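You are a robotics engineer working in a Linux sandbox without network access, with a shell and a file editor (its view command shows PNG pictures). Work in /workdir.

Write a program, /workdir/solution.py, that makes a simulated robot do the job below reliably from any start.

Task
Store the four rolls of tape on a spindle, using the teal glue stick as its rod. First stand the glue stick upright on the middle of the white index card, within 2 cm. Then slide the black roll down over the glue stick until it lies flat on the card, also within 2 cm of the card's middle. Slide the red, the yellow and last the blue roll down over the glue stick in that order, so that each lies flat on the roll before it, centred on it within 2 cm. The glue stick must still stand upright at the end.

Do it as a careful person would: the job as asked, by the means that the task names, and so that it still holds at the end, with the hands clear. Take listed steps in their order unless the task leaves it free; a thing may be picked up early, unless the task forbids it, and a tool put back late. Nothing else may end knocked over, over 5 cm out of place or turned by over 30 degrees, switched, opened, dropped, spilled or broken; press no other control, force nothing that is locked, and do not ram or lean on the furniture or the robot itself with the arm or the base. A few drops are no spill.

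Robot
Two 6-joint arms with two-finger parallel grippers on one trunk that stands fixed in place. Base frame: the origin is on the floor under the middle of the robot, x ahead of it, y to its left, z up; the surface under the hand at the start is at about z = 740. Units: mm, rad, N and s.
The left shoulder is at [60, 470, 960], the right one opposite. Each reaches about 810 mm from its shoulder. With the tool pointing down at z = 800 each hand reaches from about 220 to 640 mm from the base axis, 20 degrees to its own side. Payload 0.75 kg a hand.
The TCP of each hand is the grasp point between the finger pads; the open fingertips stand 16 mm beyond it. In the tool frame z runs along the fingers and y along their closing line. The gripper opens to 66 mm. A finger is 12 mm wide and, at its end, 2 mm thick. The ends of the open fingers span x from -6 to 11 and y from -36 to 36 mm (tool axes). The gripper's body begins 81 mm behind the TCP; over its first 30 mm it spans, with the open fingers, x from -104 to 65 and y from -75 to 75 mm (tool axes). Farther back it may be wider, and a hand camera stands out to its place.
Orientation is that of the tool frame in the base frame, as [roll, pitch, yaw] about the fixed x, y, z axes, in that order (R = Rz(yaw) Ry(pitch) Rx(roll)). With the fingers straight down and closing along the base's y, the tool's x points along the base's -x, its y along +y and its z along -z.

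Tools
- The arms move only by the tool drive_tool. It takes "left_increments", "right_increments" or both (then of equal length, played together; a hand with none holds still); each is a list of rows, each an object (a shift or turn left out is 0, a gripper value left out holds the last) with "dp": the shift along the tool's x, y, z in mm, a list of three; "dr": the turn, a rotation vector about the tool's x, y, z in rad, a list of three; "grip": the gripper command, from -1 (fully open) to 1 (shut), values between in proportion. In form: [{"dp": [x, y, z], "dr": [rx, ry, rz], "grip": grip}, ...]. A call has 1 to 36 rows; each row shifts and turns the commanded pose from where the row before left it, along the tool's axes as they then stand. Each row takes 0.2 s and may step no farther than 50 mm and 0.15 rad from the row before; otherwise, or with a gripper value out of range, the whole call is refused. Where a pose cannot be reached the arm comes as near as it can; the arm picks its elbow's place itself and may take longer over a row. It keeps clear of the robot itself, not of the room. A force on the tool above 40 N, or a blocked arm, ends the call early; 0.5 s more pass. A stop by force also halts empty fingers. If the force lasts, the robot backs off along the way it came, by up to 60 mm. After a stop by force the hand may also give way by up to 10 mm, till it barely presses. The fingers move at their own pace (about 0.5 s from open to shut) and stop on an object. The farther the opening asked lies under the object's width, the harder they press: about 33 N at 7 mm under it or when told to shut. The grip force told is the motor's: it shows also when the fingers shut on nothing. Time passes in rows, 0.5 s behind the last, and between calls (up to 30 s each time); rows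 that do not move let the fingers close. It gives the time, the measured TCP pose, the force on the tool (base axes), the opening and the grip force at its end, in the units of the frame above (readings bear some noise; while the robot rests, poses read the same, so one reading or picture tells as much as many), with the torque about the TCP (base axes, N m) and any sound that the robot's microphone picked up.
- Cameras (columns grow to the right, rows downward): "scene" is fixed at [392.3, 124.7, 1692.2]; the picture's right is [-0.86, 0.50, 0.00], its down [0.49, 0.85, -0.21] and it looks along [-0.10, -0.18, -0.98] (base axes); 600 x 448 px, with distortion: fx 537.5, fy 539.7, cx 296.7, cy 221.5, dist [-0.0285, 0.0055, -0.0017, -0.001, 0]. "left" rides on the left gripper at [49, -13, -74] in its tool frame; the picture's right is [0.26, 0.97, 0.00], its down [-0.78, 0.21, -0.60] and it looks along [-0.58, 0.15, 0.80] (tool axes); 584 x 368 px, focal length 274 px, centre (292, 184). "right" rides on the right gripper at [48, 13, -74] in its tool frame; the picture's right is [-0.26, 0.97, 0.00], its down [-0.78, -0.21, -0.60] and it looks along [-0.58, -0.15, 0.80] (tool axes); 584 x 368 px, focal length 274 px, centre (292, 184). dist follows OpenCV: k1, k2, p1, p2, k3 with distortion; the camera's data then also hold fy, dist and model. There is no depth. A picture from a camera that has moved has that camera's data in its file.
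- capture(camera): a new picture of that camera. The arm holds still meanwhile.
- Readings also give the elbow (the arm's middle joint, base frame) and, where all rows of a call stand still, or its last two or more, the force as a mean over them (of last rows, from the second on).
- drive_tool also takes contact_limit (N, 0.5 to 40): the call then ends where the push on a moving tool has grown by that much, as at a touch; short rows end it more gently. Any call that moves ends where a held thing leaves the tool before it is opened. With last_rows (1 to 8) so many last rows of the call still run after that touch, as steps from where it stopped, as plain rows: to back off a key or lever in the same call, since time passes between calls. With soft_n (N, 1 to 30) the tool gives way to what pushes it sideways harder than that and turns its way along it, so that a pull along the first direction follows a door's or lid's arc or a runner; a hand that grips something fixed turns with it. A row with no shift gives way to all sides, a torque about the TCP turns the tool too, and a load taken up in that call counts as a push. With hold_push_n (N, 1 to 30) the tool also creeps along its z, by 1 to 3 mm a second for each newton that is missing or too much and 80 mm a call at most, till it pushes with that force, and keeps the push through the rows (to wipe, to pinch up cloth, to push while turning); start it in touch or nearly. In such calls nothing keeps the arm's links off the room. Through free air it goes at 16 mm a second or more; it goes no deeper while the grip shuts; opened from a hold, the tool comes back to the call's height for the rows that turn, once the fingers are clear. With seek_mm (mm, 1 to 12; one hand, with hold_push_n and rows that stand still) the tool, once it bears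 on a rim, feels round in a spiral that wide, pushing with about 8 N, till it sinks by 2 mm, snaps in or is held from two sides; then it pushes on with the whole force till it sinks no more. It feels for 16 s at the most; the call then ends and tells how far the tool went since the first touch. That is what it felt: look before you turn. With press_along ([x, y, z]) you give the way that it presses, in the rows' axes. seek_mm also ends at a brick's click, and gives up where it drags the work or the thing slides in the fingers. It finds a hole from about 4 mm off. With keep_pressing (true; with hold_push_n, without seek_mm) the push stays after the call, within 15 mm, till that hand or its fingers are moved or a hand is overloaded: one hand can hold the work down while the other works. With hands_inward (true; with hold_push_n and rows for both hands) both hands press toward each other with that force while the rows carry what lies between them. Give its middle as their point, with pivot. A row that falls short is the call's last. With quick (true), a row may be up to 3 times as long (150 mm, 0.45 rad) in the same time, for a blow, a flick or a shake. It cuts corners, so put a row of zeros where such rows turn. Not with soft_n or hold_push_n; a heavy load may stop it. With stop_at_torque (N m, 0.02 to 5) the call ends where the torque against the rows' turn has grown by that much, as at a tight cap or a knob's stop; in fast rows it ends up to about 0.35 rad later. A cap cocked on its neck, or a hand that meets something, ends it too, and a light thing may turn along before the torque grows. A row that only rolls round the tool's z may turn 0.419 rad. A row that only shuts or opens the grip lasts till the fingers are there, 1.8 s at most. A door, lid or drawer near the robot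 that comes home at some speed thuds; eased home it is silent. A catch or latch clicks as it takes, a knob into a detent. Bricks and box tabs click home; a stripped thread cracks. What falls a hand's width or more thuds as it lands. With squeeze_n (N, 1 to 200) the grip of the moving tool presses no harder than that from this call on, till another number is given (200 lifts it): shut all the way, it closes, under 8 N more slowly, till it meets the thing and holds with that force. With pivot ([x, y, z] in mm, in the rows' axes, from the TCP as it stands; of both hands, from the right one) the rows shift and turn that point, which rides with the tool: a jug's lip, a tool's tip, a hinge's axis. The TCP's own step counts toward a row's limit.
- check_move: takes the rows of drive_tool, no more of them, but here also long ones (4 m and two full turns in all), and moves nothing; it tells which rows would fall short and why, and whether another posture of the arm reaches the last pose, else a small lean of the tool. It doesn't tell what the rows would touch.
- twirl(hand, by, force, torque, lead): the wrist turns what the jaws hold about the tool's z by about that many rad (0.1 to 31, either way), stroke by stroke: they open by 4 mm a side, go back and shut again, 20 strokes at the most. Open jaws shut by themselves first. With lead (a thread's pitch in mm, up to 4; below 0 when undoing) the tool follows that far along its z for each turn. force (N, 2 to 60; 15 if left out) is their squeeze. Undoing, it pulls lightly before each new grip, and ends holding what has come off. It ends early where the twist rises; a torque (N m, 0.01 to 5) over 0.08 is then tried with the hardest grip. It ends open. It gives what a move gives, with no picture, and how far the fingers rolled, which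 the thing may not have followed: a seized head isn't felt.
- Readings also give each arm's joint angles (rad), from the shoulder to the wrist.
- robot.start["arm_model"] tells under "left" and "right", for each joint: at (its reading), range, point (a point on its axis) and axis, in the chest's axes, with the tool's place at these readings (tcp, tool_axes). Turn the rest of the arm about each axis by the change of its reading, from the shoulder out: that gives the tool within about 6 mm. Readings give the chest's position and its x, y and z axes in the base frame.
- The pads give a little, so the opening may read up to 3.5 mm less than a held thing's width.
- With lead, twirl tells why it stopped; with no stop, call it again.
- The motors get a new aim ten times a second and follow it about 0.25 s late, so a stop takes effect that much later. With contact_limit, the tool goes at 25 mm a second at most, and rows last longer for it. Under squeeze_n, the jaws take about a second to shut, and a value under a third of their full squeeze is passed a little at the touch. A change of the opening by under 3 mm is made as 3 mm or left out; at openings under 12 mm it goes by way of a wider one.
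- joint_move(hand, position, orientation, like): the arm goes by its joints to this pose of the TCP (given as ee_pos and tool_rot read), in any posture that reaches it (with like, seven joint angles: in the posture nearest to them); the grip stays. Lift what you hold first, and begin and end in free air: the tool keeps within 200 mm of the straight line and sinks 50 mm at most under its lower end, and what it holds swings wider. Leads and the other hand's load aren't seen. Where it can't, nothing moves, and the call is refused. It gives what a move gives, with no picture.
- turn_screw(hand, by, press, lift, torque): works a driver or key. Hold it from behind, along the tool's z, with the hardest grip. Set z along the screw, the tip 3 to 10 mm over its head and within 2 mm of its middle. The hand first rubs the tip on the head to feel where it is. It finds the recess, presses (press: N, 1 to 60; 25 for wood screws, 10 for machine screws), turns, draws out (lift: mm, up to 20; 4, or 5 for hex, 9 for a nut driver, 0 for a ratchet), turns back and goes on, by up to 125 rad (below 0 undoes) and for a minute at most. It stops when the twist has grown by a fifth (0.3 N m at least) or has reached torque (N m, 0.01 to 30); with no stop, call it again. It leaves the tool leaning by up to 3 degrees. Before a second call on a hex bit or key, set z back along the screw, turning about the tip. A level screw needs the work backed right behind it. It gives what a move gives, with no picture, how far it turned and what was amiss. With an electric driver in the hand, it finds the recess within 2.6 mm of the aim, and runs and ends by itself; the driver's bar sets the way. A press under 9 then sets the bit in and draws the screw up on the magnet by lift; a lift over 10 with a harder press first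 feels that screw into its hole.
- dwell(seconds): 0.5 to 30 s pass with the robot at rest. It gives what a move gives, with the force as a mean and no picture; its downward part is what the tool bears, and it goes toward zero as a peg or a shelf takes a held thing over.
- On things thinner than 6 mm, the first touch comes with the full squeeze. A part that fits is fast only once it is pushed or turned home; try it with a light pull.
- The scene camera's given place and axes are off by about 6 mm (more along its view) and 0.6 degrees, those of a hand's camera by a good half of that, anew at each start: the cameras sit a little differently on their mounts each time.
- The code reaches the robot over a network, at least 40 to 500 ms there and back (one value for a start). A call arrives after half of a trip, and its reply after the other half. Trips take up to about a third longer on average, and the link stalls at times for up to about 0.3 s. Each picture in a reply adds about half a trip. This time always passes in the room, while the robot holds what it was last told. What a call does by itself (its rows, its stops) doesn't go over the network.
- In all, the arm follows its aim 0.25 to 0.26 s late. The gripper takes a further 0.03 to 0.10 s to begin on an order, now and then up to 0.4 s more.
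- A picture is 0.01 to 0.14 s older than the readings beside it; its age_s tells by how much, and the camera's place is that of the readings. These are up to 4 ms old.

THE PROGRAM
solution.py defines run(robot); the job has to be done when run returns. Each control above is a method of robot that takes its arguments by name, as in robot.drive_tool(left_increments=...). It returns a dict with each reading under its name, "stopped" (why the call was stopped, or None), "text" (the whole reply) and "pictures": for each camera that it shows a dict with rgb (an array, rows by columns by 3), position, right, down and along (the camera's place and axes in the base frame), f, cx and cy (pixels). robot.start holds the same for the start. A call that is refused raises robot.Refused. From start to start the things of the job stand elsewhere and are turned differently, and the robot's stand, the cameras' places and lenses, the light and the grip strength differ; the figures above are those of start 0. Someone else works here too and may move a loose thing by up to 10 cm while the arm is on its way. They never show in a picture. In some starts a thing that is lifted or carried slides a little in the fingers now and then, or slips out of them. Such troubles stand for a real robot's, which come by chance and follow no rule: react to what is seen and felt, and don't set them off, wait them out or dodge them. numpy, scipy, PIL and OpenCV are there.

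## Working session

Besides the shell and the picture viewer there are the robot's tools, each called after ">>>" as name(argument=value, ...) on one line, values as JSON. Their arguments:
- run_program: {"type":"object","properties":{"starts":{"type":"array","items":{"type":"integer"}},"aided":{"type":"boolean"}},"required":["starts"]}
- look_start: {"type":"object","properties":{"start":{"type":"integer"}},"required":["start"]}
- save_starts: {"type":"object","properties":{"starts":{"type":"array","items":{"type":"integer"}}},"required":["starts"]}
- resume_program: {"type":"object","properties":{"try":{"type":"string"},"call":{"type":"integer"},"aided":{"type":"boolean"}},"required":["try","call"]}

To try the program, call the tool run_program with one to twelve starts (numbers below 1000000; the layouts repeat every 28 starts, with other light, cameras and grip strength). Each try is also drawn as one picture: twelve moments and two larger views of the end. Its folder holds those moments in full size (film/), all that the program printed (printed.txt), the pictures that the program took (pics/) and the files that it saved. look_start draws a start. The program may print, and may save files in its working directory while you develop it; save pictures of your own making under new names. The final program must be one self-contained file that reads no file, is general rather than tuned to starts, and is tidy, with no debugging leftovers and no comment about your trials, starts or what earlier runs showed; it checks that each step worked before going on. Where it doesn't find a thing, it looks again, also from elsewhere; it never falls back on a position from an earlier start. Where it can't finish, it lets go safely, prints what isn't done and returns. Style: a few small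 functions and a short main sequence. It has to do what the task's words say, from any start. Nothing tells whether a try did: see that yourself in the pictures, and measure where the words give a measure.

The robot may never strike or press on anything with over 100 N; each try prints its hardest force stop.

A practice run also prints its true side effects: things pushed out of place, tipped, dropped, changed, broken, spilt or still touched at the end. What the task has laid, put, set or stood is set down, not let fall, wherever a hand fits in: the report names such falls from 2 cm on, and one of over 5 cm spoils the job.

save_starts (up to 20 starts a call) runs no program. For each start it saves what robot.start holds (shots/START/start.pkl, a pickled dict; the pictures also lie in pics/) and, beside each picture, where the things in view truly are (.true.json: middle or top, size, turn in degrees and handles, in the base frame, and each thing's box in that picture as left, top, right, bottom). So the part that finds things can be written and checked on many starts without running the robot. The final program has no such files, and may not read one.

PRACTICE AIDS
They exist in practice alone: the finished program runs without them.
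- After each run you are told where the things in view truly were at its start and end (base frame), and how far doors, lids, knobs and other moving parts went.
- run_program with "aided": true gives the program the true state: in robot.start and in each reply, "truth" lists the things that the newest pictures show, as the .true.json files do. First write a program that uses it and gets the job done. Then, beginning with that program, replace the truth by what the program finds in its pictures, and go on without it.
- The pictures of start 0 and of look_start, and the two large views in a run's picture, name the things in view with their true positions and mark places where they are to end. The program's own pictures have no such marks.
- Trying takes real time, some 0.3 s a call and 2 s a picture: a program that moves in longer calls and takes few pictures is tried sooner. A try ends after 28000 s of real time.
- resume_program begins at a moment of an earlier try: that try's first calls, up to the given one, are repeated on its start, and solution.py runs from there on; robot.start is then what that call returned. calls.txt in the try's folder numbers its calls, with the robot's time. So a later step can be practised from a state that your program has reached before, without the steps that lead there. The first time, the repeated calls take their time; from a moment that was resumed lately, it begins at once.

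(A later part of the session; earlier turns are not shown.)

View /workdir/pics/h.png

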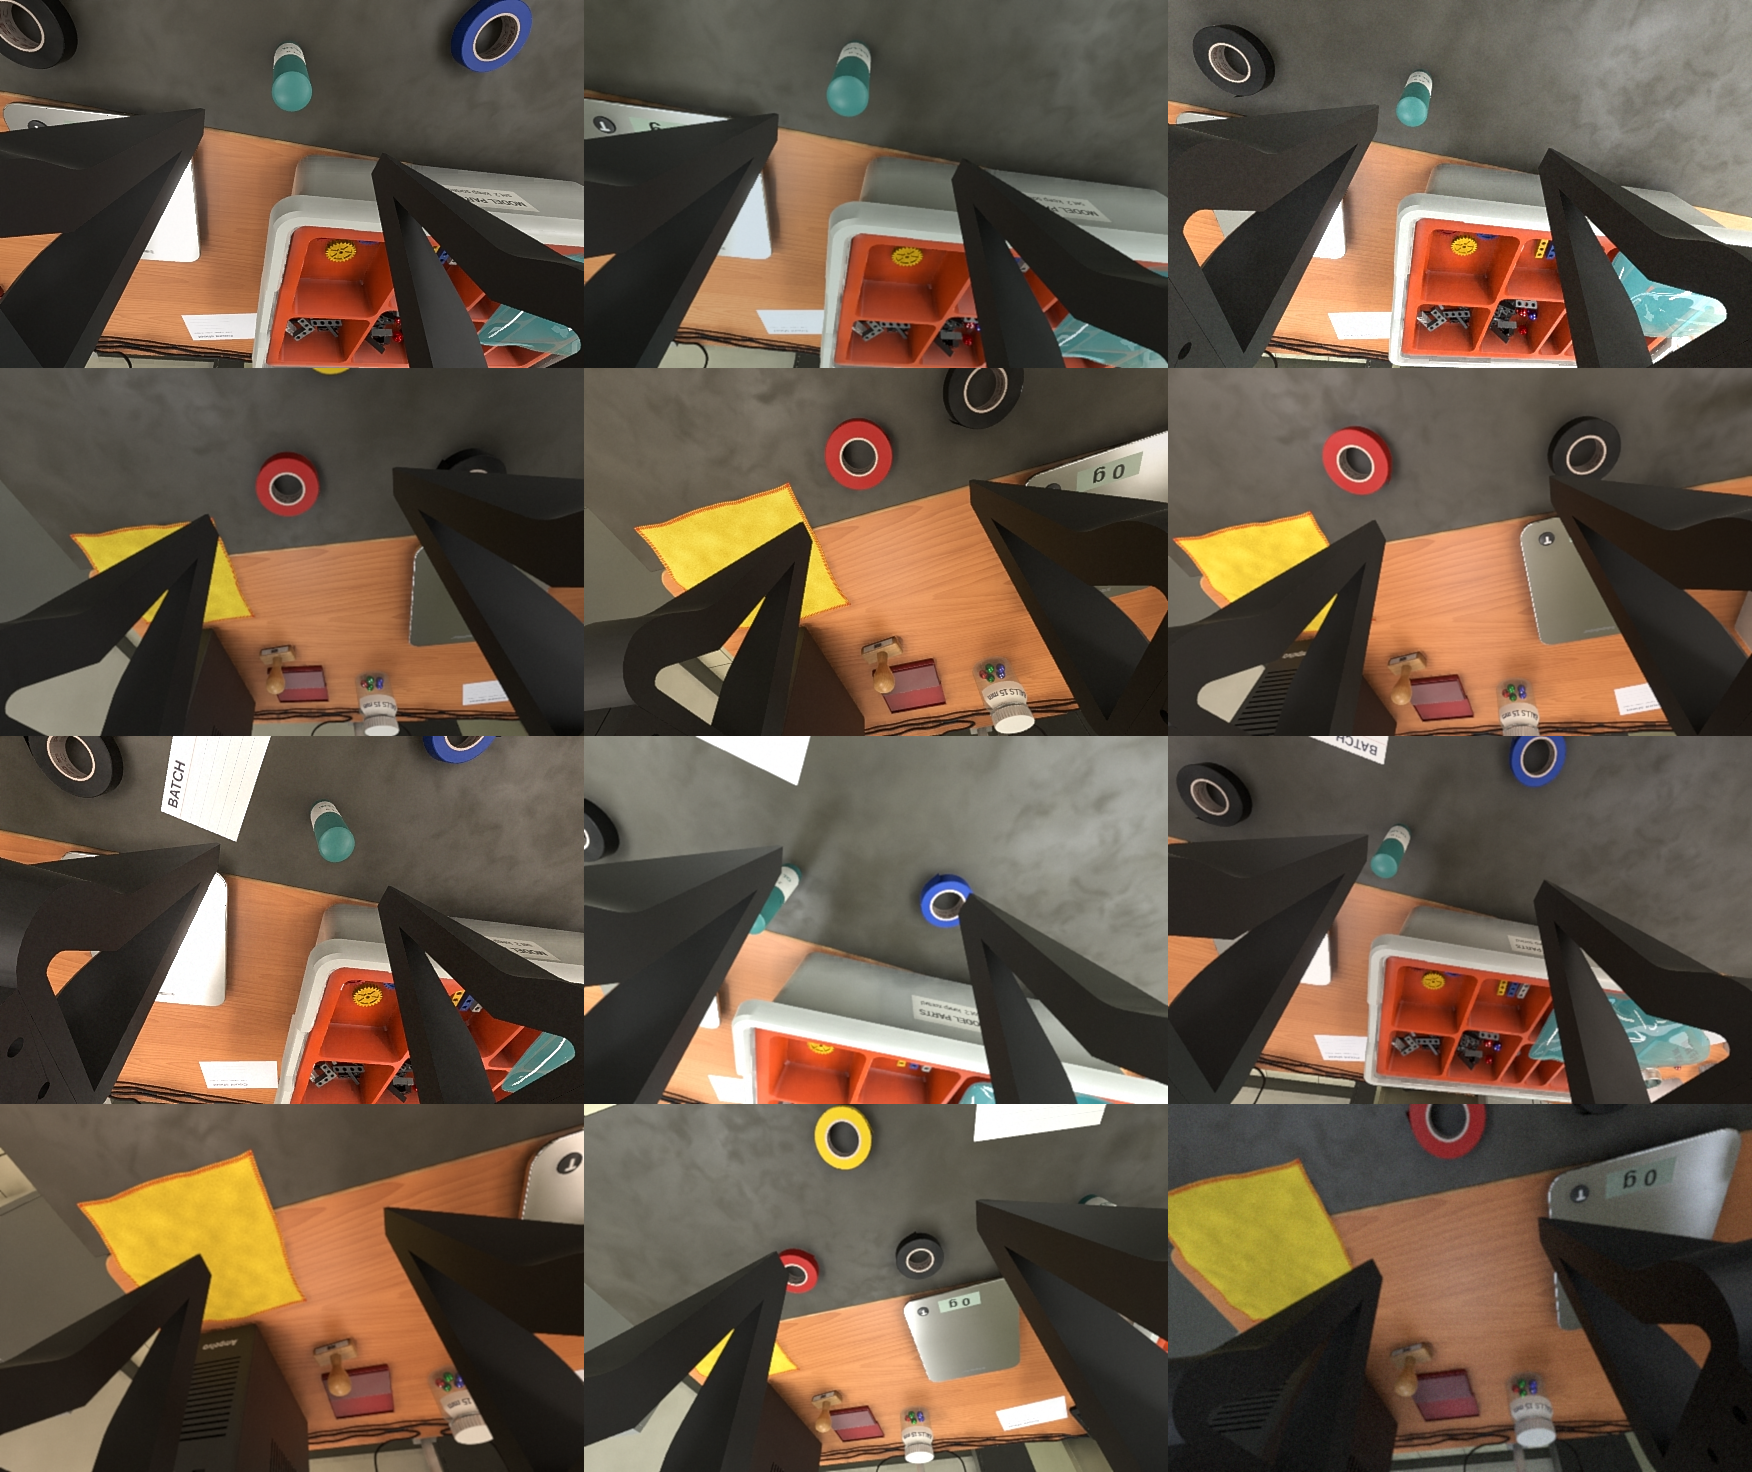

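```bash
cd /workdir; cat > solution.py <<'E'
import numpy as np, pickle
from scipy.spatial.transform import Rotation as Rot
np.set_printoptions(precision=2,suppress=True,linewidth=200)
LOG=[]
def run(robot):
    st={'r':robot.start}
    def pose(h):
        r=st['r']; return np.array(r[h+'_ee_pos']),Rot.from_euler('xyz',r[h+'_tool_rot']).as_matrix()
    def drive(h,rows,**k):
        r=robot.drive_tool(**{h+'_increments':rows},**k); st['r']=r; LOG.append((h,rows,r)); return r
    def mv(h,d,n=None,tag=''):
        p,R=pose(h); d=np.array(d,float); n=n or int(np.linalg.norm(d)/30)+1
        r=drive(h,[{'dp':list(np.diag([-1,1,-1])@d/n)}]*n)
        q,R2=pose(h)
        print(tag,'cmd',d,'got',q-p,'pos',q,'rot',np.degrees(Rot.from_matrix(R2@np.diag([-1,1,-1.])).as_rotvec()),'F',r[h+'_ft_force'],'t',r['time_s'],r['stopped'],list(r.get('pictures',{})))
    def cap(c):
        r=robot.capture(camera=c); LOG.append(('cap',c,r)); return r
    T=robot.start['truth']; print(T)
    things=T['things'] if isinstance(T,dict) else T
    card=np.array([t for t in things if t['name']=='index card'][0]['centre'])
    h='left'
    for i in range(3): mv(h,[0,0,0])
    print(st['r']['text']); print(st['r'].keys())
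    r=cap('left'); print(r['text'],r.keys())
    p,_=pose(h)
    mv(h,card+[-20,0,150]-p); cap(h)
    mv(h,[0,0,0])
    mv(h,[0,0,-50]); cap(h)
    mv(h,[0,0,-50]); cap(h)
    for ax in range(3):
        for s in [1,1,1,1,2,2,-1,-1,-1,-1,-2,-2,-2,-2,4]:
            d=np.zeros(3); d[ax]=s; mv(h,d)
        cap(h)
    for g in [1,0,-1]:
        r=drive(h,[{'grip':g}]); print(r['left_grip_width'],r['left_grasp_force'],r['time_s']); cap(h)
    pickle.dump(LOG,open('log.pkl','wb'))
E
```

```text
(no output)
```

>>> run_program(starts=[0], aided=true)

```text
start 0: the program ran to its end; ended at 54 s after 65 calls; force stops 0; side effects: none; picture: runs/002_start0/film.png
truly, at the start (base frame, mm): glue stick middle [470.0, 100.0, 781.0], turned -90.0 degrees; index card middle [310.0, 22.0, 740.0], turned -158.0 degrees; insulating tape roll middle [460.0, -107.0, 749.0], turned 8.0 degrees; insulating tape roll middle [487.0, -255.0, 749.0], turned 8.0 degrees; insulating tape roll middle [296.0, -168.0, 749.0], turned -162.0 degrees; insulating tape roll middle [412.0, 187.0, 749.0], turned -116.0 degrees; glue stick cap middle [470.0, 100.0, 820.0], turned -90.0 degrees; large gear wheel middle [595.0, 159.0, 825.0], turned -90.0 degrees; kitchen scale tare button middle [578.0, -121.0, 759.0], slid to -0.0 (shut 0.0, open 2.0); large gear wheel middle [591.0, 205.0, 825.0], turned -90.0 degrees; large gear wheel middle [623.0, 184.0, 825.0], turned -90.0 degrees; five-hole strut middle [596.0, 275.0, 826.0], turned 10.0 degrees; five-hole strut middle [595.0, 291.0, 826.0], turned 7.0 degrees; five-hole strut middle [594.0, 307.0, 826.0], turned 4.0 degrees; plastic bag middle [584.0, 426.0, 886.0]; kitchen scale middle [660.0, -60.0, 749.0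], turned -86.0 degrees
truly, at the end (base frame, mm): glue stick middle [470.0, 100.0, 781.0], turned -90.0 degrees; index card middle [310.0, 22.0, 740.0], turned -158.0 degrees; insulating tape roll middle [460.0, -107.0, 749.0], turned 8.0 degrees; insulating tape roll middle [487.0, -255.0, 749.0], turned 8.0 degrees; insulating tape roll middle [296.0, -168.0, 749.0], turned -162.0 degrees; insulating tape roll middle [412.0, 187.0, 749.0], turned -116.0 degrees; glue stick cap middle [470.0, 100.0, 820.0], turned -90.0 degrees; kitchen scale tare button middle [578.0, -121.0, 759.0], slid to -0.0 (shut 0.0, open 2.0); large gear wheel middle [595.0, 159.0, 825.0], turned -90.0 degrees; large gear wheel middle [591.0, 205.0, 825.0], turned -90.0 degrees; large gear wheel middle [623.0, 184.0, 825.0], turned -90.0 degrees; kitchen scale middle [660.0, -60.0, 749.0], turned -86.0 degrees
truly, parts that move: kitchen scale tare button slides from 0 (shut) to 2 (open) mm: -0 at the start, -0 to -0 on the way, -0 at the end
  0.92 -0.1 ] F [-3.4, 5.6, -4.3] t 31.3 None []
 cmd [ 0. -2.  0.] got [ 1.  -3.1  3.1] pos [288.3  29.7 784. ] rot [ 1.24  0.8  -0.21] F [-3.6, 8.6, -2.6] t 32.2 None []
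 cmd [ 0. -2.  0.] got [ 0.3 -2.2  2.1] pos [288.6  27.5 786.1] rot [ 1.07  0.69 -0.21] F [-3.1, 8.6, -2.1] t 33.1 None []
 cmd [ 0. -2.  0.] got [ 0.3 -2.5  2.2] pos [288.9  25.  788.3] rot [ 0.84  0.51 -0.21] F [-5.9, 13.3, -0.8] t 34.0 None []
 cmd [ 0. -2.  0.] got [ 0.2 -4.6  4.1] pos [289.1  20.4 792.4] rot [ 0.38  0.29 -0.21] F [-6.6, 15.3, 2.0] t 34.9 None []
 cmd [0. 4. 0.] got [-1.3  2.9 -2.7] pos [287.8  23.3 789.7] rot [ 0.78  0.46 -0.21] F [4.2, -8.0, 1.5] t 35.7 None []
 cmd [0. 0. 1.] got [-0.1  0.6 -0.5] pos [287.7  23.9 789.2] rot [ 0.89  0.57 -0.1 ] F [4.9, -10.1, 0.3] t 36.9 None []
 cmd [0. 0. 1.] got [ 0.   0.2 -0.1] pos [287.7  24.1 789.1] rot [ 0.89  0.57 -0.1 ] F [0.6, -2.7, 0.1] t 37.8 None []
 cmd [0. 0. 1.] got [ 0.   0.  -0.1] pos [287.7  24.1 789. ] rot [ 0.89  0.57 -0.1 ] F [0.5, -2.3, -1.1] t 38.7 None []
 cmd [0. 0. 1.] got [0.1 0.1 0. ] pos [287.8  24.2 789. ] rot [ 0.89  0.57 -0.1 ] F [0.7, -3.5, -2.3] t 39.6 None []
 cmd [0. 0. 2.] got [-0.4  0.5  0.2] pos [287.4  24.7 789.2] rot [ 1.07  0.69 -0.1 ] F [1.1, -2.6, -3.7] t 40.5 None []
 cmd [0. 0. 2.] got [0.  0.2 0.1] pos [287.4  24.9 789.3] rot [ 1.07  0.69 -0.1 ] F [3.9, -9.0, -4.4] t 41.4 None []
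 cmd [ 0.  0. -1.] got [0.  0.1 0. ] pos [287.4  25.  789.3] rot [ 1.07  0.69 -0.1 ] F [3.1, -8.8, -4.6] t 42.2 None []
 cmd [ 0.  0. -1.] got [0.  0.2 0. ] pos [287.4  25.2 789.3] rot [ 1.18  0.69 -0.1 ] F [3.9, -6.0, -2.5] t 43.1 None []
 cmd [ 0.  0. -1.] got [ 0.1  0.5 -0.1] pos [287.5  25.7 789.2] rot [ 1.18  0.69 -0.1 ] F [2.5, -4.2, -2.5] t 44.0 None []
 cmd [ 0.  0. -1.] got [0.  0.1 0. ] pos [287.5  25.8 789.2] rot [ 1.18  0.69 -0.04] F [4.7, -7.6, -1.1] t 44.9 None []
 cmd [ 0.  0. -2.] got [0. 0. 0.] pos [287.5  25.8 789.2] rot [ 1.18  0.69 -0.04] F [0.5, -1.6, 1.2] t 45.8 None []
 cmd [ 0.  0. -2.] got [ 0.3 -0.5  0.1] pos [287.8  25.3 789.3] rot [ 1.01  0.63 -0.03] F [-2.1, 3.8, 2.7] t 46.7 None []
 cmd [ 0.  0. -2.] got [ 0.7 -1.2  0.1] pos [288.5  24.1 789.4] rot [ 0.72  0.4  -0.09] F [1.0, -3.5, 2.5] t 47.6 None []
 cmd [ 0.  0. -2.] got [ 0.4 -0.8 -0.3] pos [288.9  23.3 789.1] rot [ 0.49  0.29 -0.09] F [0.7, -1.9, 3.5] t 48.5 None []
 cmd [0. 0. 4.] got [ 0.   0.1 -0.2] pos [288.9  23.4 788.9] rot [ 0.49  0.29 -0.09] F [0.0, 0.1, -0.6] t 49.3 None []
0.0 26.2 50.7
33.0 0.0 52.0
66.0 0.1 53.4
```

```bash
cd /workdir; ls runs/002_start0 runs/002_start0/pics; cut -c1-260 runs/002_start0/printed.txt | head -85; head -20 runs/002_start0/calls.txt
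```

```text
runs/002_start0:
calls.txt
film
film.png
log.pkl
pics
printed.txt
solution.py

runs/002_start0/pics:
000_left.json
000_left.png
000_right.json
000_right.png
000_scene.json
000_scene.png
004_left.json
004_left.png
006_left.json
006_left.png
010_left.json
010_left.png
012_left.json
012_left.png
031_left.json
031_left.png
049_left.json
049_left.png
068_left.json
068_left.png
070_left.json
070_left.png
072_left.json
072_left.png
074_left.json
074_left.png
[{'name': 'glue stick', 'centre': [470.0, 100.0, 781.0], 'size': [25.0, 24.0, 82.0], 'yaw': -90.0, 'tilt': 0, 'foot_top_z': [740.0, 822.0]}, {'name': 'index card', 'centre': [310.0, 22.0, 740.0], 'size': [127.0, 76.0, 0.0], 'yaw': -158.0, 'tilt': 0, 'foot_top_
 cmd [0. 0. 0.] got [0.  0.1 0. ] pos [ 327.   135.4 1039.4] rot [ 0.49  0.52 -0.09] F [-0.4, 0.1, 0.0] t 0.8 None []
 cmd [0. 0. 0.] got [0. 0. 0.] pos [ 327.   135.4 1039.4] rot [ 0.49  0.52 -0.09] F [-0.9, 0.9, -1.0] t 1.7 None []
 cmd [0. 0. 0.] got [0. 0. 0.] pos [ 327.   135.4 1039.4] rot [ 0.49  0.52 -0.09] F [-1.0, 0.6, -0.7] t 2.6 None []
time_s: 2.6
left_ee_pos: [327.0, 135.4, 1039.4]
left_tool_rot: [3.133, -0.009, 3.14]
left_ft_force: [-1.0, 0.6, -0.7]
left_mean force: [-0.88, 0.74, -0.4]
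left_moment: [-0.08, -0.13, -0.01]
left_grip_width: 66.0
left_grasp_force: 0.1
left_joint angles: [0.897, 0.246, 0.0, 1.318, 0.002, 1.592, 0.894]
left_elbow: [141.9, 368.1, 1236.9]
right_ee_pos: [369.4, -196.2, 1032.9]
right_tool_rot: [-3.135, -0.007, -3.14]
right_ft_force: [-0.4, -1.5, -0.3]
right_mean force: [-0.37, -0.79, -0.86]
right_moment: [0.16, -0.02, -0.01]
right_grip_width: 66.0
right_grasp_force: 0.1
right_joint angles: [0.724, 0.19, 0.0, 1.415, 0.0, 1.546, 0.723]
right_elbow: [145.9, -393.9, 1243.0]
left joints allow a turn about the tool's z of: [3.84, -2.094]
chest position: [0.0, 0.2, 960.1]
chest axes: [[1.0, 0.0, 0.0], [0.0, 1.0, 0.0], [0.0, 0.0, 1.0]]
dict_keys(['stopped', 'text', 'time_s', 'left_ee_pos', 'left_tool_rot', 'left_ft_force', 'left_mean force', 'left_moment', 'left_grip_width', 'left_grasp_force', 'left_joint angles', 'left_elbow', 'right_ee_pos', 'right_tool_rot', 'right_ft_force', 'right_mean
taken dict_keys(['stopped', 'text', 'taken', 'truth', 'pictures'])
 cmd [ -37.  -113.4 -149.4] got [ -39.  -108.9 -145.6] pos [288.   26.5 893.8] rot [ 0.78  0.57 -0.21] F [-6.3, 15.2, 0.2] t 5.0 None []
 cmd [0. 0. 0.] got [ 0.4 -0.7 -0.4] pos [288.4  25.8 893.4] rot [ 0.72  0.51 -0.21] F [-6.6, 13.6, 0.8] t 6.1 None []
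 cmd [  0.   0. -50.] got [  1.   -2.7 -44.9] pos [289.4  23.1 848.5] rot [ 0.09  0.17 -0.21] F [2.3, -2.6, 5.0] t 7.3 None []
 cmd [  0.   0. -50.] got [  0.1  -0.7 -50.8] pos [289.5  22.4 797.7] rot [ 0.09  0.17 -0.21] F [1.5, -3.4, 4.9] t 8.7 None []
 cmd [1. 0. 0.] got [ 0.3  0.5 -1.6] pos [289.8  22.9 796.1] rot [ 0.21  0.17 -0.21] F [-1.9, 3.1, 4.0] t 9.8 None []
 cmd [1. 0. 0.] got [ 0.6  0.2 -0.8] pos [290.4  23.1 795.3] rot [ 0.26  0.29 -0.09] F [-5.0, 7.3, 4.5] t 10.7 None []
 cmd [1. 0. 0.] got [ 0.3  0.7 -1.8] pos [290.7  23.8 793.5] rot [ 0.38  0.34 -0.09] F [-7.0, 12.8, 2.3] t 11.6 None []
 cmd [1. 0. 0.] got [ 1.3 -0.1 -0.2] pos [292.   23.7 793.3] rot [ 0.32  0.29 -0.09] F [-8.7, 14.1, 2.3] t 12.5 None []
 cmd [2. 0. 0.] got [ 1.9 -0.4  0.1] pos [293.9  23.3 793.4] rot [ 0.32  0.29 -0.09] F [-8.2, 14.9, 2.7] t 13.3 None []
 cmd [2. 0. 0.] got [ 1.7 -0.3 -0.2] pos [295.6  23.  793.2] rot [0.32 0.29 0.03] F [-8.2, 14.9, 2.6] t 14.2 None []
 cmd [-1.  0.  0.] got [ 0.6 -0.4 -0.3] pos [296.2  22.6 792.9] rot [0.32 0.29 0.03] F [-4.6, 7.9, 2.7] t 15.1 None []
 cmd [-1.  0.  0.] got [ 0.   0.1 -0.1] pos [296.2  22.7 792.8] rot [0.32 0.29 0.03] F [1.4, -1.8, 2.2] t 16.0 None []
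 cmd [-1.  0.  0.] got [-0.4 -0.2 -0.2] pos [295.8  22.5 792.6] rot [ 0.38  0.29 -0.09] F [0.8, 1.9, 2.3] t 16.9 None []
 cmd [-1.  0.  0.] got [-1.4  0.  -0.6] pos [294.4  22.5 792. ] rot [ 0.38  0.4  -0.21] F [2.5, -6.3, 2.7] t 17.8 None []
 cmd [-2.  0.  0.] got [-2.1  1.2 -1.9] pos [292.3  23.7 790.1] rot [ 0.72  0.46 -0.21] F [4.3, -6.9, 2.5] t 18.6 None []
 cmd [-2.  0.  0.] got [-2.4  0.4 -1.1] pos [289.9  24.1 789. ] rot [ 0.78  0.57 -0.15] F [4.7, -8.5, 1.9] t 19.5 None []
 cmd [-2.  0.  0.] got [-1.6  0.2 -0.8] pos [288.3  24.3 788.2] rot [ 0.89  0.57 -0.15] F [5.7, -9.1, 0.9] t 20.4 None []
 cmd [-2.  0.  0.] got [-2.6  0.4 -1.9] pos [285.7  24.7 786.3] rot [ 1.12  0.69 -0.1 ] F [5.8, -9.8, 0.8] t 21.3 None []
 cmd [4. 0. 0.] got [ 0.9  0.3 -0.1] pos [286.6  25.  786.2] rot [1.12 0.69 0.03] F [-3.6, 4.6, -1.1] t 22.2 None []
 cmd [0. 1. 0.] got [0.4 0.1 0.1] pos [287.   25.1 786.3] rot [ 1.01  0.57 -0.04] F [0.1, -2.1, -1.7] t 23.3 None []
 cmd [0. 1. 0.] got [ 0.3  1.3 -0.9] pos [287.3  26.4 785.4] rot [ 1.18  0.69 -0.03] F [4.9, -11.9, -0.1] t 24.2 None []
 cmd [0. 1. 0.] got [-0.3  1.6 -0.8] pos [287.   28.  784.6] rot [1.29 0.8  0.02] F [5.4, -12.5, -1.0] t 25.1 None []
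 cmd [0. 1. 0.] got [-0.7  1.2 -1.5] pos [286.3  29.2 783.1] rot [1.41 0.8  0.02] F [6.3, -13.3, -3.3] t 26.0 None []
 cmd [0. 2. 0.] got [ 0.4  2.9 -2. ] pos [286.7  32.1 781.1] rot [ 1.7   1.03 -0.11] F [7.7, -15.0, -3.9] t 26.9 None []
 cmd [0. 2. 0.] got [-0.8  3.8 -3.2] pos [285.9  35.9 777.9] rot [ 1.98  1.2  -0.11] F [8.0, -17.2, -6.4] t 27.8 None []
 cmd [ 0. -1.  0.] got [0.  0.  0.1] pos [285.9  35.9 778. ] rot [ 1.98  1.2  -0.04] F [3.0, -6.9, -5.2] t 28.7 None []
 cmd [ 0. -1.  0.] got [ 0.1 -0.1  0.3] pos [286.   35.8 778.3] rot [ 1.98  1.2  -0.11] F [0.0, -0.4, -6.0] t 29.6 None []
 cmd [ 0. -1.  0.] got [ 0.5 -1.5  1.1] pos [286.5  34.3 779.4] rot [ 1.81  1.03 -0.11] F [-3.6, 4.7, -5.8] t 30.4 None []
 cmd [ 0. -1.  0.] got [ 0.8 -1.5  1.5] pos [287.3  32.8 780.9] rot [ 1.58  0.92 -0.1 ] F [-3.4, 5.6, -4.3] t 31.3 None []
 cmd [ 0. -2.  0.] got [ 1.  -3.1  3.1] pos [288.3  29.7 784. ] rot [ 1.24  0.8  -0.21] F [-3.6, 8.6, -2.6] t 32.2 None []
 cmd [ 0. -2.  0.] got [ 0.3 -2.2  2.1] pos [288.6  27.5 786.1] rot [ 1.07  0.69 -0.21] F [-3.1, 8.6, -2.1] t 33.1 None []
 cmd [ 0. -2.  0.] got [ 0.3 -2.5  2.2] pos [288.9  25.  788.3] rot [ 0.84  0.51 -0.21] F [-5.9, 13.3, -0.8] t 34.0 None []
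 cmd [ 0. -2.  0.] got [ 0.2 -4.6  4.1] pos [289.1  20.4 792.4] rot [ 0.38  0.29 -0.21] F [-6.6, 15.3, 2.0] t 34.9 None []
 cmd [0. 4. 0.] got [-1.3  2.9 -2.7] pos [287.8  23.3 789.7] rot [ 0.78  0.46 -0.21] F [4.2, -8.0, 1.5] t 35.7 None []
 cmd [0. 0. 1.] got [-0.1  0.6 -0.5] pos [287.7  23.9 789.2] rot [ 0.89  0.57 -0.1 ] F [4.9, -10.1, 0.3] t 36.9 None []
 cmd [0. 0. 1.] got [ 0.   0.2 -0.1] pos [287.7  24.1 789.1] rot [ 0.89  0.57 -0.1 ] F [0.6, -2.7, 0.1] t 37.8 None []
 cmd [0. 0. 1.] got [ 0.   0.  -0.1] pos [287.7  24.1 789. ] rot [ 0.89  0.57 -0.1 ] F [0.5, -2.3, -1.1] t 38.7 None []
 cmd [0. 0. 1.] got [0.1 0.1 0. ] pos [287.8  24.2 789. ] rot [ 0.89  0.57 -0.1 ] F [0.7, -3.5, -2.3] t 39.6 None []
 cmd [0. 0. 2.] got [-0.4  0.5  0.2] pos [287.4  24.7 789.2] rot [ 1.07  0.69 -0.1 ] F [1.1, -2.6, -3.7] t 40.5 None []
 cmd [0. 0. 2.] got [0.  0.2 0.1] pos [287.4  24.9 789.3] rot [ 1.07  0.69 -0.1 ] F [3.9, -9.0, -4.4] t 41.4 None []
 cmd [ 0.  0. -1.] got [0.  0.1 0. ] pos [287.4  25.  789.3] rot [ 1.07  0.69 -0.1 ] F [3.1, -8.8, -4.6] t 42.2 None []
 cmd [ 0.  0. -1.] got [0.  0.2 0. ] pos [287.4  25.2 789.3] rot [ 1.18  0.69 -0.1 ] F [3.9, -6.0, -2.5] t 43.1 None []
 cmd [ 0.  0. -1.] got [ 0.1  0.5 -0.1] pos [287.5  25.7 789.2] rot [ 1.18  0.69 -0.1 ] F [2.5, -4.2, -2.5] t 44.0 None []
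 cmd [ 0.  0. -1.] got [0.  0.1 0. ] pos [287.5  25.8 789.2] rot [ 1.18  0.69 -0.04] F [4.7, -7.6, -1.1] t 44.9 None []
 cmd [ 0.  0. -2.] got [0. 0. 0.] pos [287.5  25.8 789.2] rot [ 1.18  0.69 -0.04] F [0.5, -1.6, 1.2] t 45.8 None []
 cmd [ 0.  0. -2.] got [ 0.3 -0.5  0.1] pos [287.8  25.3 789.3] rot [ 1.01  0.63 -0.03] F [-2.1, 3.8, 2.7] t 46.7 None []
 cmd [ 0.  0. -2.] got [ 0.7 -1.2  0.1] pos [288.5  24.1 789.4] rot [ 0.72  0.4  -0.09] F [1.0, -3.5, 2.5] t 47.6 None []
 cmd [ 0.  0. -2.] got [ 0.4 -0.8 -0.3] pos [288.9  23.3 789.1] rot [ 0.49  0.29 -0.09] F [0.7, -1.9, 3.5] t 48.5 None []
 cmd [0. 0. 4.] got [ 0.   0.1 -0.2] pos [288.9  23.4 788.9] rot [ 0.49  0.29 -0.09] F [0.0, 0.1, -0.6] t 49.3 None []
0.0 26.2 50.7
33.0 0.0 52.0
66.0 0.1 53.4
1 0.8 s drive_tool
2 1.7 s drive_tool
3 2.6 s drive_tool
4 2.8 s capture
5 5.0 s drive_tool
6 5.1 s capture
7 6.1 s drive_tool
8 7.3 s drive_tool
9 7.5 s capture
10 8.7 s drive_tool
11 8.8 s capture
12 9.8 s drive_tool
13 10.7 s drive_tool
14 11.6 s drive_tool
15 12.5 s drive_tool
16 13.3 s drive_tool
17 14.2 s drive_tool
18 15.1 s drive_tool
19 16.0 s drive_tool
20 16.9 s drive_tool
```

View /workdir/runs/002_start0/film.png

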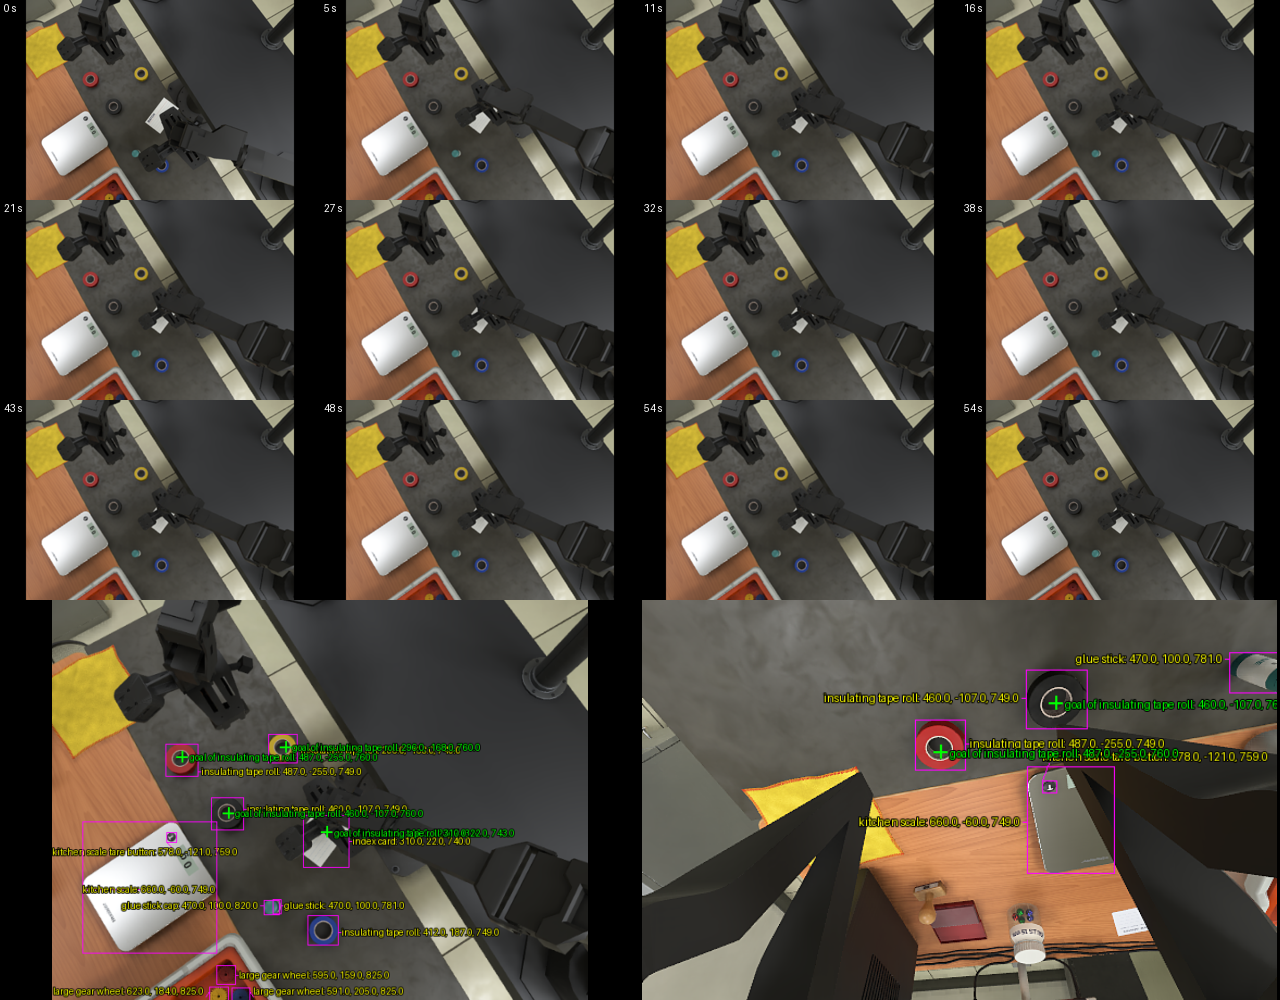

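```bash
cd /workdir; cat > kin.py <<'E'
import numpy as np
from scipy.spatial.transform import Rotation as Rot
np.set_printoptions(precision=2,suppress=True,linewidth=200)
J=[0,1,3,4,5,6]
def fk(m,q):
    R=np.eye(3); t=np.zeros(3); ax=[];pt=[]
    for k,j in enumerate(J):
        a=np.array(m['axis'][j]); a=a/np.linalg.norm(a); p=np.array(m['point'][j])
        ax.append(R@a); pt.append(R@p+t)
        Rj=Rot.from_rotvec(a*(q[k]-m['at'][j])).as_matrix()
        t=t+R@(p-Rj@p); R=R@Rj
    P=R@np.array(m['tcp'])+t
    Jm=np.array([np.r_[np.cross(a,P-p),a] for a,p in zip(ax,pt)]).T
    return P+[0,0,960],R@np.array(m['tool_axes']).T,Jm
def ik(m,p,R,q):
    q=np.array(q,float)
    for _ in range(20):
        P,Q,Jm=fk(m,q)
        e=np.r_[p-P,Rot.from_matrix(R@Q.T).as_rotvec()]
        q+=np.linalg.solve(Jm,e)
    return q
E
cat > a1.py <<'E'
from kin import *
import pickle
from PIL import Image
s=pickle.load(open('shots/0/start.pkl','rb')); m=s['arm_model']['left']
L=pickle.load(open('runs/002_start0/log.pkl','rb'))
p=np.array(s['left_ee_pos']); R=Rot.from_euler('xyz',s['left_tool_rot']).as_matrix()
ims=[]
for h,rows,r in L:
    if h=='cap': ims.append(r['pictures']['left']['rgb']); continue
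    for w in rows: p=p+R@np.array(w.get('dp',[0,0,0]))
    q=np.array(r['left_joint angles'])[J]
    qm=ik(m,np.array(r['left_ee_pos']),Rot.from_euler('xyz',r['left_tool_rot']).as_matrix(),q)
    qc=ik(m,p,R,q)
    print(np.round(q*1000),np.round((qc-q)*1000,1),np.round(fk(m,q)[0]-r['left_ee_pos'],1), np.round(fk(m,q)[2].T@np.r_[np.array(r['left_ft_force'])/1000,r['left_moment']],2))
W=Image.new('RGB',(584*3,368*2))
for j,i in enumerate([1,2,3,6,7,8]): W.paste(Image.fromarray(ims[i]),((j%3)*584,j//3*368))
W.save('pics/h.png')
E
python3 a1.py
```

```text
[ 897.  246. 1318.    2. 1592.  894.] [-0.5 -0.4 -1.4  0.3  0.3  0.1] [-0.2 -0.  -0.6] [ 0.1  -0.15 -0.06 -0.03 -0.06  0.01]
[ 897.  246. 1318.    2. 1592.  894.] [-0.5 -0.4 -1.4  0.3  0.3  0.1] [-0.2 -0.  -0.6] [ 0.09  0.18  0.4  -0.05  0.1  -0.03]
[ 897.  246. 1318.    2. 1592.  894.] [-0.5 -0.4 -1.4  0.3  0.3  0.1] [-0.2 -0.  -0.6] [ 0.18  0.07  0.28  0.03  0.07 -0.01]
[1094.  581. 1276.    3. 1302. 1089.] [  2.3  11.5  -5.1   2.  -11.6   3.5] [ 0.5  0.1 -0.1] [-0.68  1.42  5.04 -0.26  3.71  0.  ]
[1094.  583. 1274.    3. 1300. 1091.] [ 2.3  9.5 -3.1  2.  -9.6  1.5] [ 0.5  0.1 -0.1] [-0.16  1.08  4.54 -0.02  3.49 -0.02]
[1096.  639. 1332.    3. 1175. 1089.] [  0.7  15.4   5.8   2.2 -13.4   3.2] [-0.3  0.1  0.2] [-0.43 -2.5  -2.05 -0.1  -0.28  0.  ]
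[1096.  723. 1367.    3. 1058. 1089.] [  1.1  11.8   6.5   2.5 -12.5   2.9] [-0.2  0.6 -0.7] [ 0.13 -2.67 -2.16  0.08 -0.34 -0.02]
[1096.  724. 1367.    3. 1054. 1089.] [-0.6 12.2  3.8  2.5 -7.2  1.2] [-0.2 -0.5  0.4] [ 0.08 -1.18  0.46  0.12  0.96  0.06]
[1094.  726. 1367.    3. 1054. 1089.] [-0.4 11.6  1.   2.5 -5.8 -0.6] [-0.1  0.1  0.2] [ 0.48 -0.76  1.96  0.27  1.82  0.07]
[1093.  730. 1367.    3. 1054. 1089.] [-1.2  9.1 -1.7  2.5 -4.5 -2.3] [-0.3  0.2 -0. ] [0.11 1.21 4.46 0.13 2.86 0.06]
[1091.  731. 1363.    3. 1056. 1087.] [-0.9  9.5 -0.5  2.4 -5.2 -2.1] [-0.3  0.   0.7] [0.56 1.27 4.87 0.3  2.99 0.06]
[1087.  735. 1358.    3. 1056. 1084.] [-0.4  8.4 -1.   2.4 -2.5 -2.5] [ 0.1  0.4 -0.1] [0.11 1.06 4.83 0.15 2.99 0.06]
[1086.  740. 1349.    3. 1059. 1082.] [-2.9  6.3  2.3  2.3 -2.7 -4. ] [-0.4 -0.6 -0.1] [0.08 1.1  4.83 0.11 2.98 0.08]
[1084.  742. 1346.    3. 1061. 1080.] [ 0.8  2.8  8.1  2.3 -6.1 -0.2] [ 0.1  0.  -0. ] [0.14 0.03 2.35 0.13 1.69 0.05]
[1084.  742. 1346.    3. 1061. 1080.] [ 2.6  1.4 11.   2.4 -7.5  1.5] [ 0.1 -0.1  0.1] [-0.22 -1.49 -1.35  0.   -0.44  0.02]
[1086.  742. 1347.    3. 1061. 1080.] [ 2.3 -0.1 12.7  2.4 -8.8  3.2] [-0.6 -0.  -0. ] [-0.77 -1.02 -0.22 -0.29  0.19 -0.03]
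[1087.  742. 1347.    3. 1061. 1082.] [  3.1  -1.5  15.5   2.4 -10.2   2.9] [ 0.4 -0.3  0.6] [ 0.37 -2.29 -2.84  0.17 -1.13 -0.01]
[1091.  742. 1356.    3. 1059. 1086.] [  2.6  -4.4  12.    2.5 -10.8   2.4] [-0.6  0.   0.2] [-0.33 -2.18 -3.03 -0.08 -1.16  0.01]
[1094.  742. 1360.    3. 1058. 1089.] [  3.1  -7.2  13.5   2.5 -12.5   2.9] [-0.1  0.   0.3] [-0.11 -2.17 -3.46 -0.02 -1.49 -0.03]
[1096.  742. 1365.    3. 1054. 1091.] [  4.7 -10.   13.9   2.6 -11.1   4.4] [ 0.2  0.2 -0.2] [-0.45 -1.83 -3.55 -0.13 -1.68 -0.01]
[1101.  742. 1372.    3. 1051. 1096.] [  3.2 -12.8  12.2   2.7 -10.7   2.9] [-0.3  0.3 -0.1] [-0.37 -1.92 -3.78 -0.11 -1.81 -0.  ]
[1100.  742. 1372.    3. 1049. 1096.] [-2.9 -7.2  1.5  2.5 -3.5 -4.1] [-0.6 -0.1 -0. ] [0.51 1.48 2.25 0.25 1.08 0.05]
[1098.  742. 1372.    3. 1049. 1096.] [-1.8 -9.9  6.8  2.5 -6.  -5. ] [-0.1  0.3 -0.1] [ 0.34  0.57 -0.2   0.23 -0.34  0.09]
[1096.  742. 1374.    3. 1049. 1094.] [ -0.7 -12.6  10.    2.5  -8.6  -3.9] [0.2 0.1 0.3] [ 0.49 -1.72 -4.07  0.23 -2.1   0.04]
[1096.  742. 1379.    3. 1047. 1093.] [ -1.6 -15.3  10.2   2.5  -9.1  -3.9] [-0.1 -0.3 -0.2] [ 0.43 -1.41 -4.11  0.19 -2.23  0.02]
[1096.  742. 1386.    3. 1044. 1093.] [ -2.5 -18.    8.4   2.5  -8.6  -4.8] [-0.3  0.2 -0.5] [ 0.19 -0.51 -3.99  0.12 -2.5   0.04]
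[1093.  742. 1395.    3. 1040. 1089.] [ -1.4 -23.3   9.7   2.5  -9.6  -2.7] [-0.5  0.1 -0.7] [-0.05 -0.61 -4.62  0.09 -2.9   0.07]
[1091.  740. 1407.    3. 1035. 1087.] [ -1.3 -26.6   8.    2.5  -9.5  -2.6] [-0.2 -0.6  0.5] [ 0.33  0.15 -4.86  0.21 -3.38  0.07]
[1091.  740. 1408.    3. 1035. 1087.] [ -0.3 -24.    1.8   2.5  -7.   -1.6] [-0.4 -0.3  0.1] [ 0.2   1.27 -1.37  0.12 -1.45  0.05]
[1091.  740. 1407.    3. 1035. 1087.] [  0.6 -21.3  -2.3   2.5  -4.6  -0.7] [-0.3 -0.5  0.1] [ 0.05  2.91  1.37  0.09 -0.08  0.04]
[1091.  740. 1403.    3. 1035. 1087.] [  1.5 -18.6  -3.4   2.5  -2.1   0.3] [-0.1 -0.3 -0. ] [0.44 3.59 3.22 0.22 0.81 0.07]
[1091.  740. 1398.    3. 1037. 1087.] [  2.5 -16.   -3.6   2.5  -1.6   1.2] [-0.3 -0.  -0.3] [ 0.22  2.85  2.98  0.12  0.83 -0.  ]
[1091.  738. 1386.    3. 1042. 1087.] [ 4.3 -8.6 -2.   2.5 -1.6  3.1] [ 0.4 -0.2  0.6] [-0.34  2.48  3.53 -0.16  1.4  -0.04]
[1093.  738. 1377.    3. 1047. 1087.] [ 4.1 -3.2 -3.5  2.5 -1.5  4.9] [ 0.2 -0.4  0.8] [-0.58  2.26  3.39 -0.21  1.45 -0.02]
[1096.  740. 1368.    3. 1051. 1091.] [ 2.9  0.3 -5.1  2.6 -0.4  2.7] [-0.5 -0.4 -0.1] [-0.39  2.41  4.85 -0.13  2.41 -0.02]
[1098.  740. 1353.    3. 1058. 1094.] [ 2.7  5.8 -0.8  2.6 -2.2  1.6] [ 0.2  0.3 -0.3] [-0.51  1.31  4.82 -0.18  2.85 -0.03]
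[1098.  740. 1363.    3. 1056. 1094.] [ -0.9  -5.2  10.5   2.5 -10.5  -2.1] [ 0.1  0.2 -0.2] [-0.06 -1.85 -3.12  0.01 -1.35  0.01]
[1098.  740. 1365.    2. 1056. 1094.] [-0.9 -7.   8.1  3.5 -8.3 -2.1] [ 0.   0.3 -0.2] [ 0.1  -1.76 -3.72  0.06 -1.93  0.02]
[1098.  740. 1365.    2. 1056. 1094.] [-0.9 -8.7  7.6  3.5 -6.1 -2.1] [ 0.   0.1 -0.1] [ 0.28 -0.47 -0.93  0.17 -0.49  0.07]
[1098.  740. 1367.    2. 1056. 1094.] [ -0.9 -10.5   5.2   3.5  -3.9  -2.1] [-0.3  0.7 -0.5] [ 0.25 -0.   -0.68  0.16 -0.62  0.05]
[1098.  740. 1367.    2. 1056. 1094.] [ -0.9 -12.2   4.7   3.5  -1.7  -2.1] [-0.4  0.6 -0.5] [ 0.45  0.18 -1.01  0.2  -1.08  0.03]
[1098.  740. 1367.    2. 1059. 1094.] [ -0.9 -15.7   3.8   3.5  -0.2  -2.1] [-0.3  0.6 -0.7] [ 0.05  0.95 -0.47  0.06 -1.    0.05]
[1098.  738. 1367.    2. 1059. 1094.] [ -0.9 -17.2   2.8   3.5   4.2  -2.1] [-0.1  0.1  0.2] [ 0.26  0.06 -2.8   0.17 -2.44  0.05]
[1098.  738. 1367.    2. 1059. 1094.] [ -0.9 -15.5   3.3   3.5   2.   -2.1] [-0.1  0.   0.2] [ 0.57  0.29 -2.52  0.24 -2.3   0.05]
[1098.  738. 1367.    2. 1059. 1094.] [ -0.9 -13.7   3.8   3.5  -0.2  -2.1] [-0.1 -0.2  0.2] [-0.38 -0.23 -2.14 -0.1  -1.7   0.01]
[1096.  738. 1367.    2. 1061. 1094.] [  1.1 -12.    4.3   3.5  -4.5  -2.1] [0.5 0.1 0.3] [-0.23  0.28 -1.22  0.01 -1.12  0.08]
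[1096.  738. 1367.    2. 1059. 1093.] [  1.1 -10.2   4.7   3.5  -4.7  -1.1] [ 0.7 -0.3  0.3] [-0.38 -0.77 -2.66 -0.08 -1.59  0.02]
[1096.  738. 1367.    2. 1059. 1093.] [ 1.1 -6.7  5.6  3.5 -9.1 -1.1] [ 0.7 -0.3  0.3] [ 0.1  -0.45 -0.45  0.08  0.11  0.04]
[1096.  738. 1367.    2. 1058. 1093.] [  1.1  -3.2   6.5   3.5 -12.5  -1.1] [0.5 0.  0.2] [ 0.06 -0.15  1.3   0.05  1.34  0.01]
[1096.  738. 1367.    2. 1051. 1093.] [ 1.1  0.4  7.3  3.6 -9.9 -1.1] [ 0.4 -0.   0. ] [ 0.37 -1.41 -1.45  0.15 -0.26 -0.01]
[1096.  738. 1368.    2. 1045. 1093.] [ 1.2  4.   7.   3.6 -8.2 -1.1] [0.4 0.  0.1] [ 0.11 -1.65 -1.15  0.07  0.06  0.01]
[1096.  738. 1368.    2. 1045. 1093.] [ 1.1 -3.2  5.5  3.5  0.5 -1.1] [ 0.4 -0.1  0.3] [-0.05 -0.1  -0.23  0.05 -0.4   0.03]
[1096.  738. 1368.    2. 1045. 1093.] [ 1.1 -3.2  5.5  3.5  0.5 -1.1] [ 0.4 -0.3  0.4] [-0.09 -1.17 -1.98  0.13 -1.07  0.05]
[1096.  738. 1368.    0. 1045. 1093.] [ 1.1 -3.2  5.5  5.5  0.5 -1.1] [ 0.7 -0.3  0.6] [-0.04 -1.42 -1.96  0.11 -0.94  0.04]
[1096.  738. 1370.    0. 1045. 1093.] [ 1.1 -3.2  3.5  5.5  0.5 -1.1] [ 0.2 -0.3  0.1] [-0.1  -1.41 -2.23  0.05 -1.16  0.02]
```

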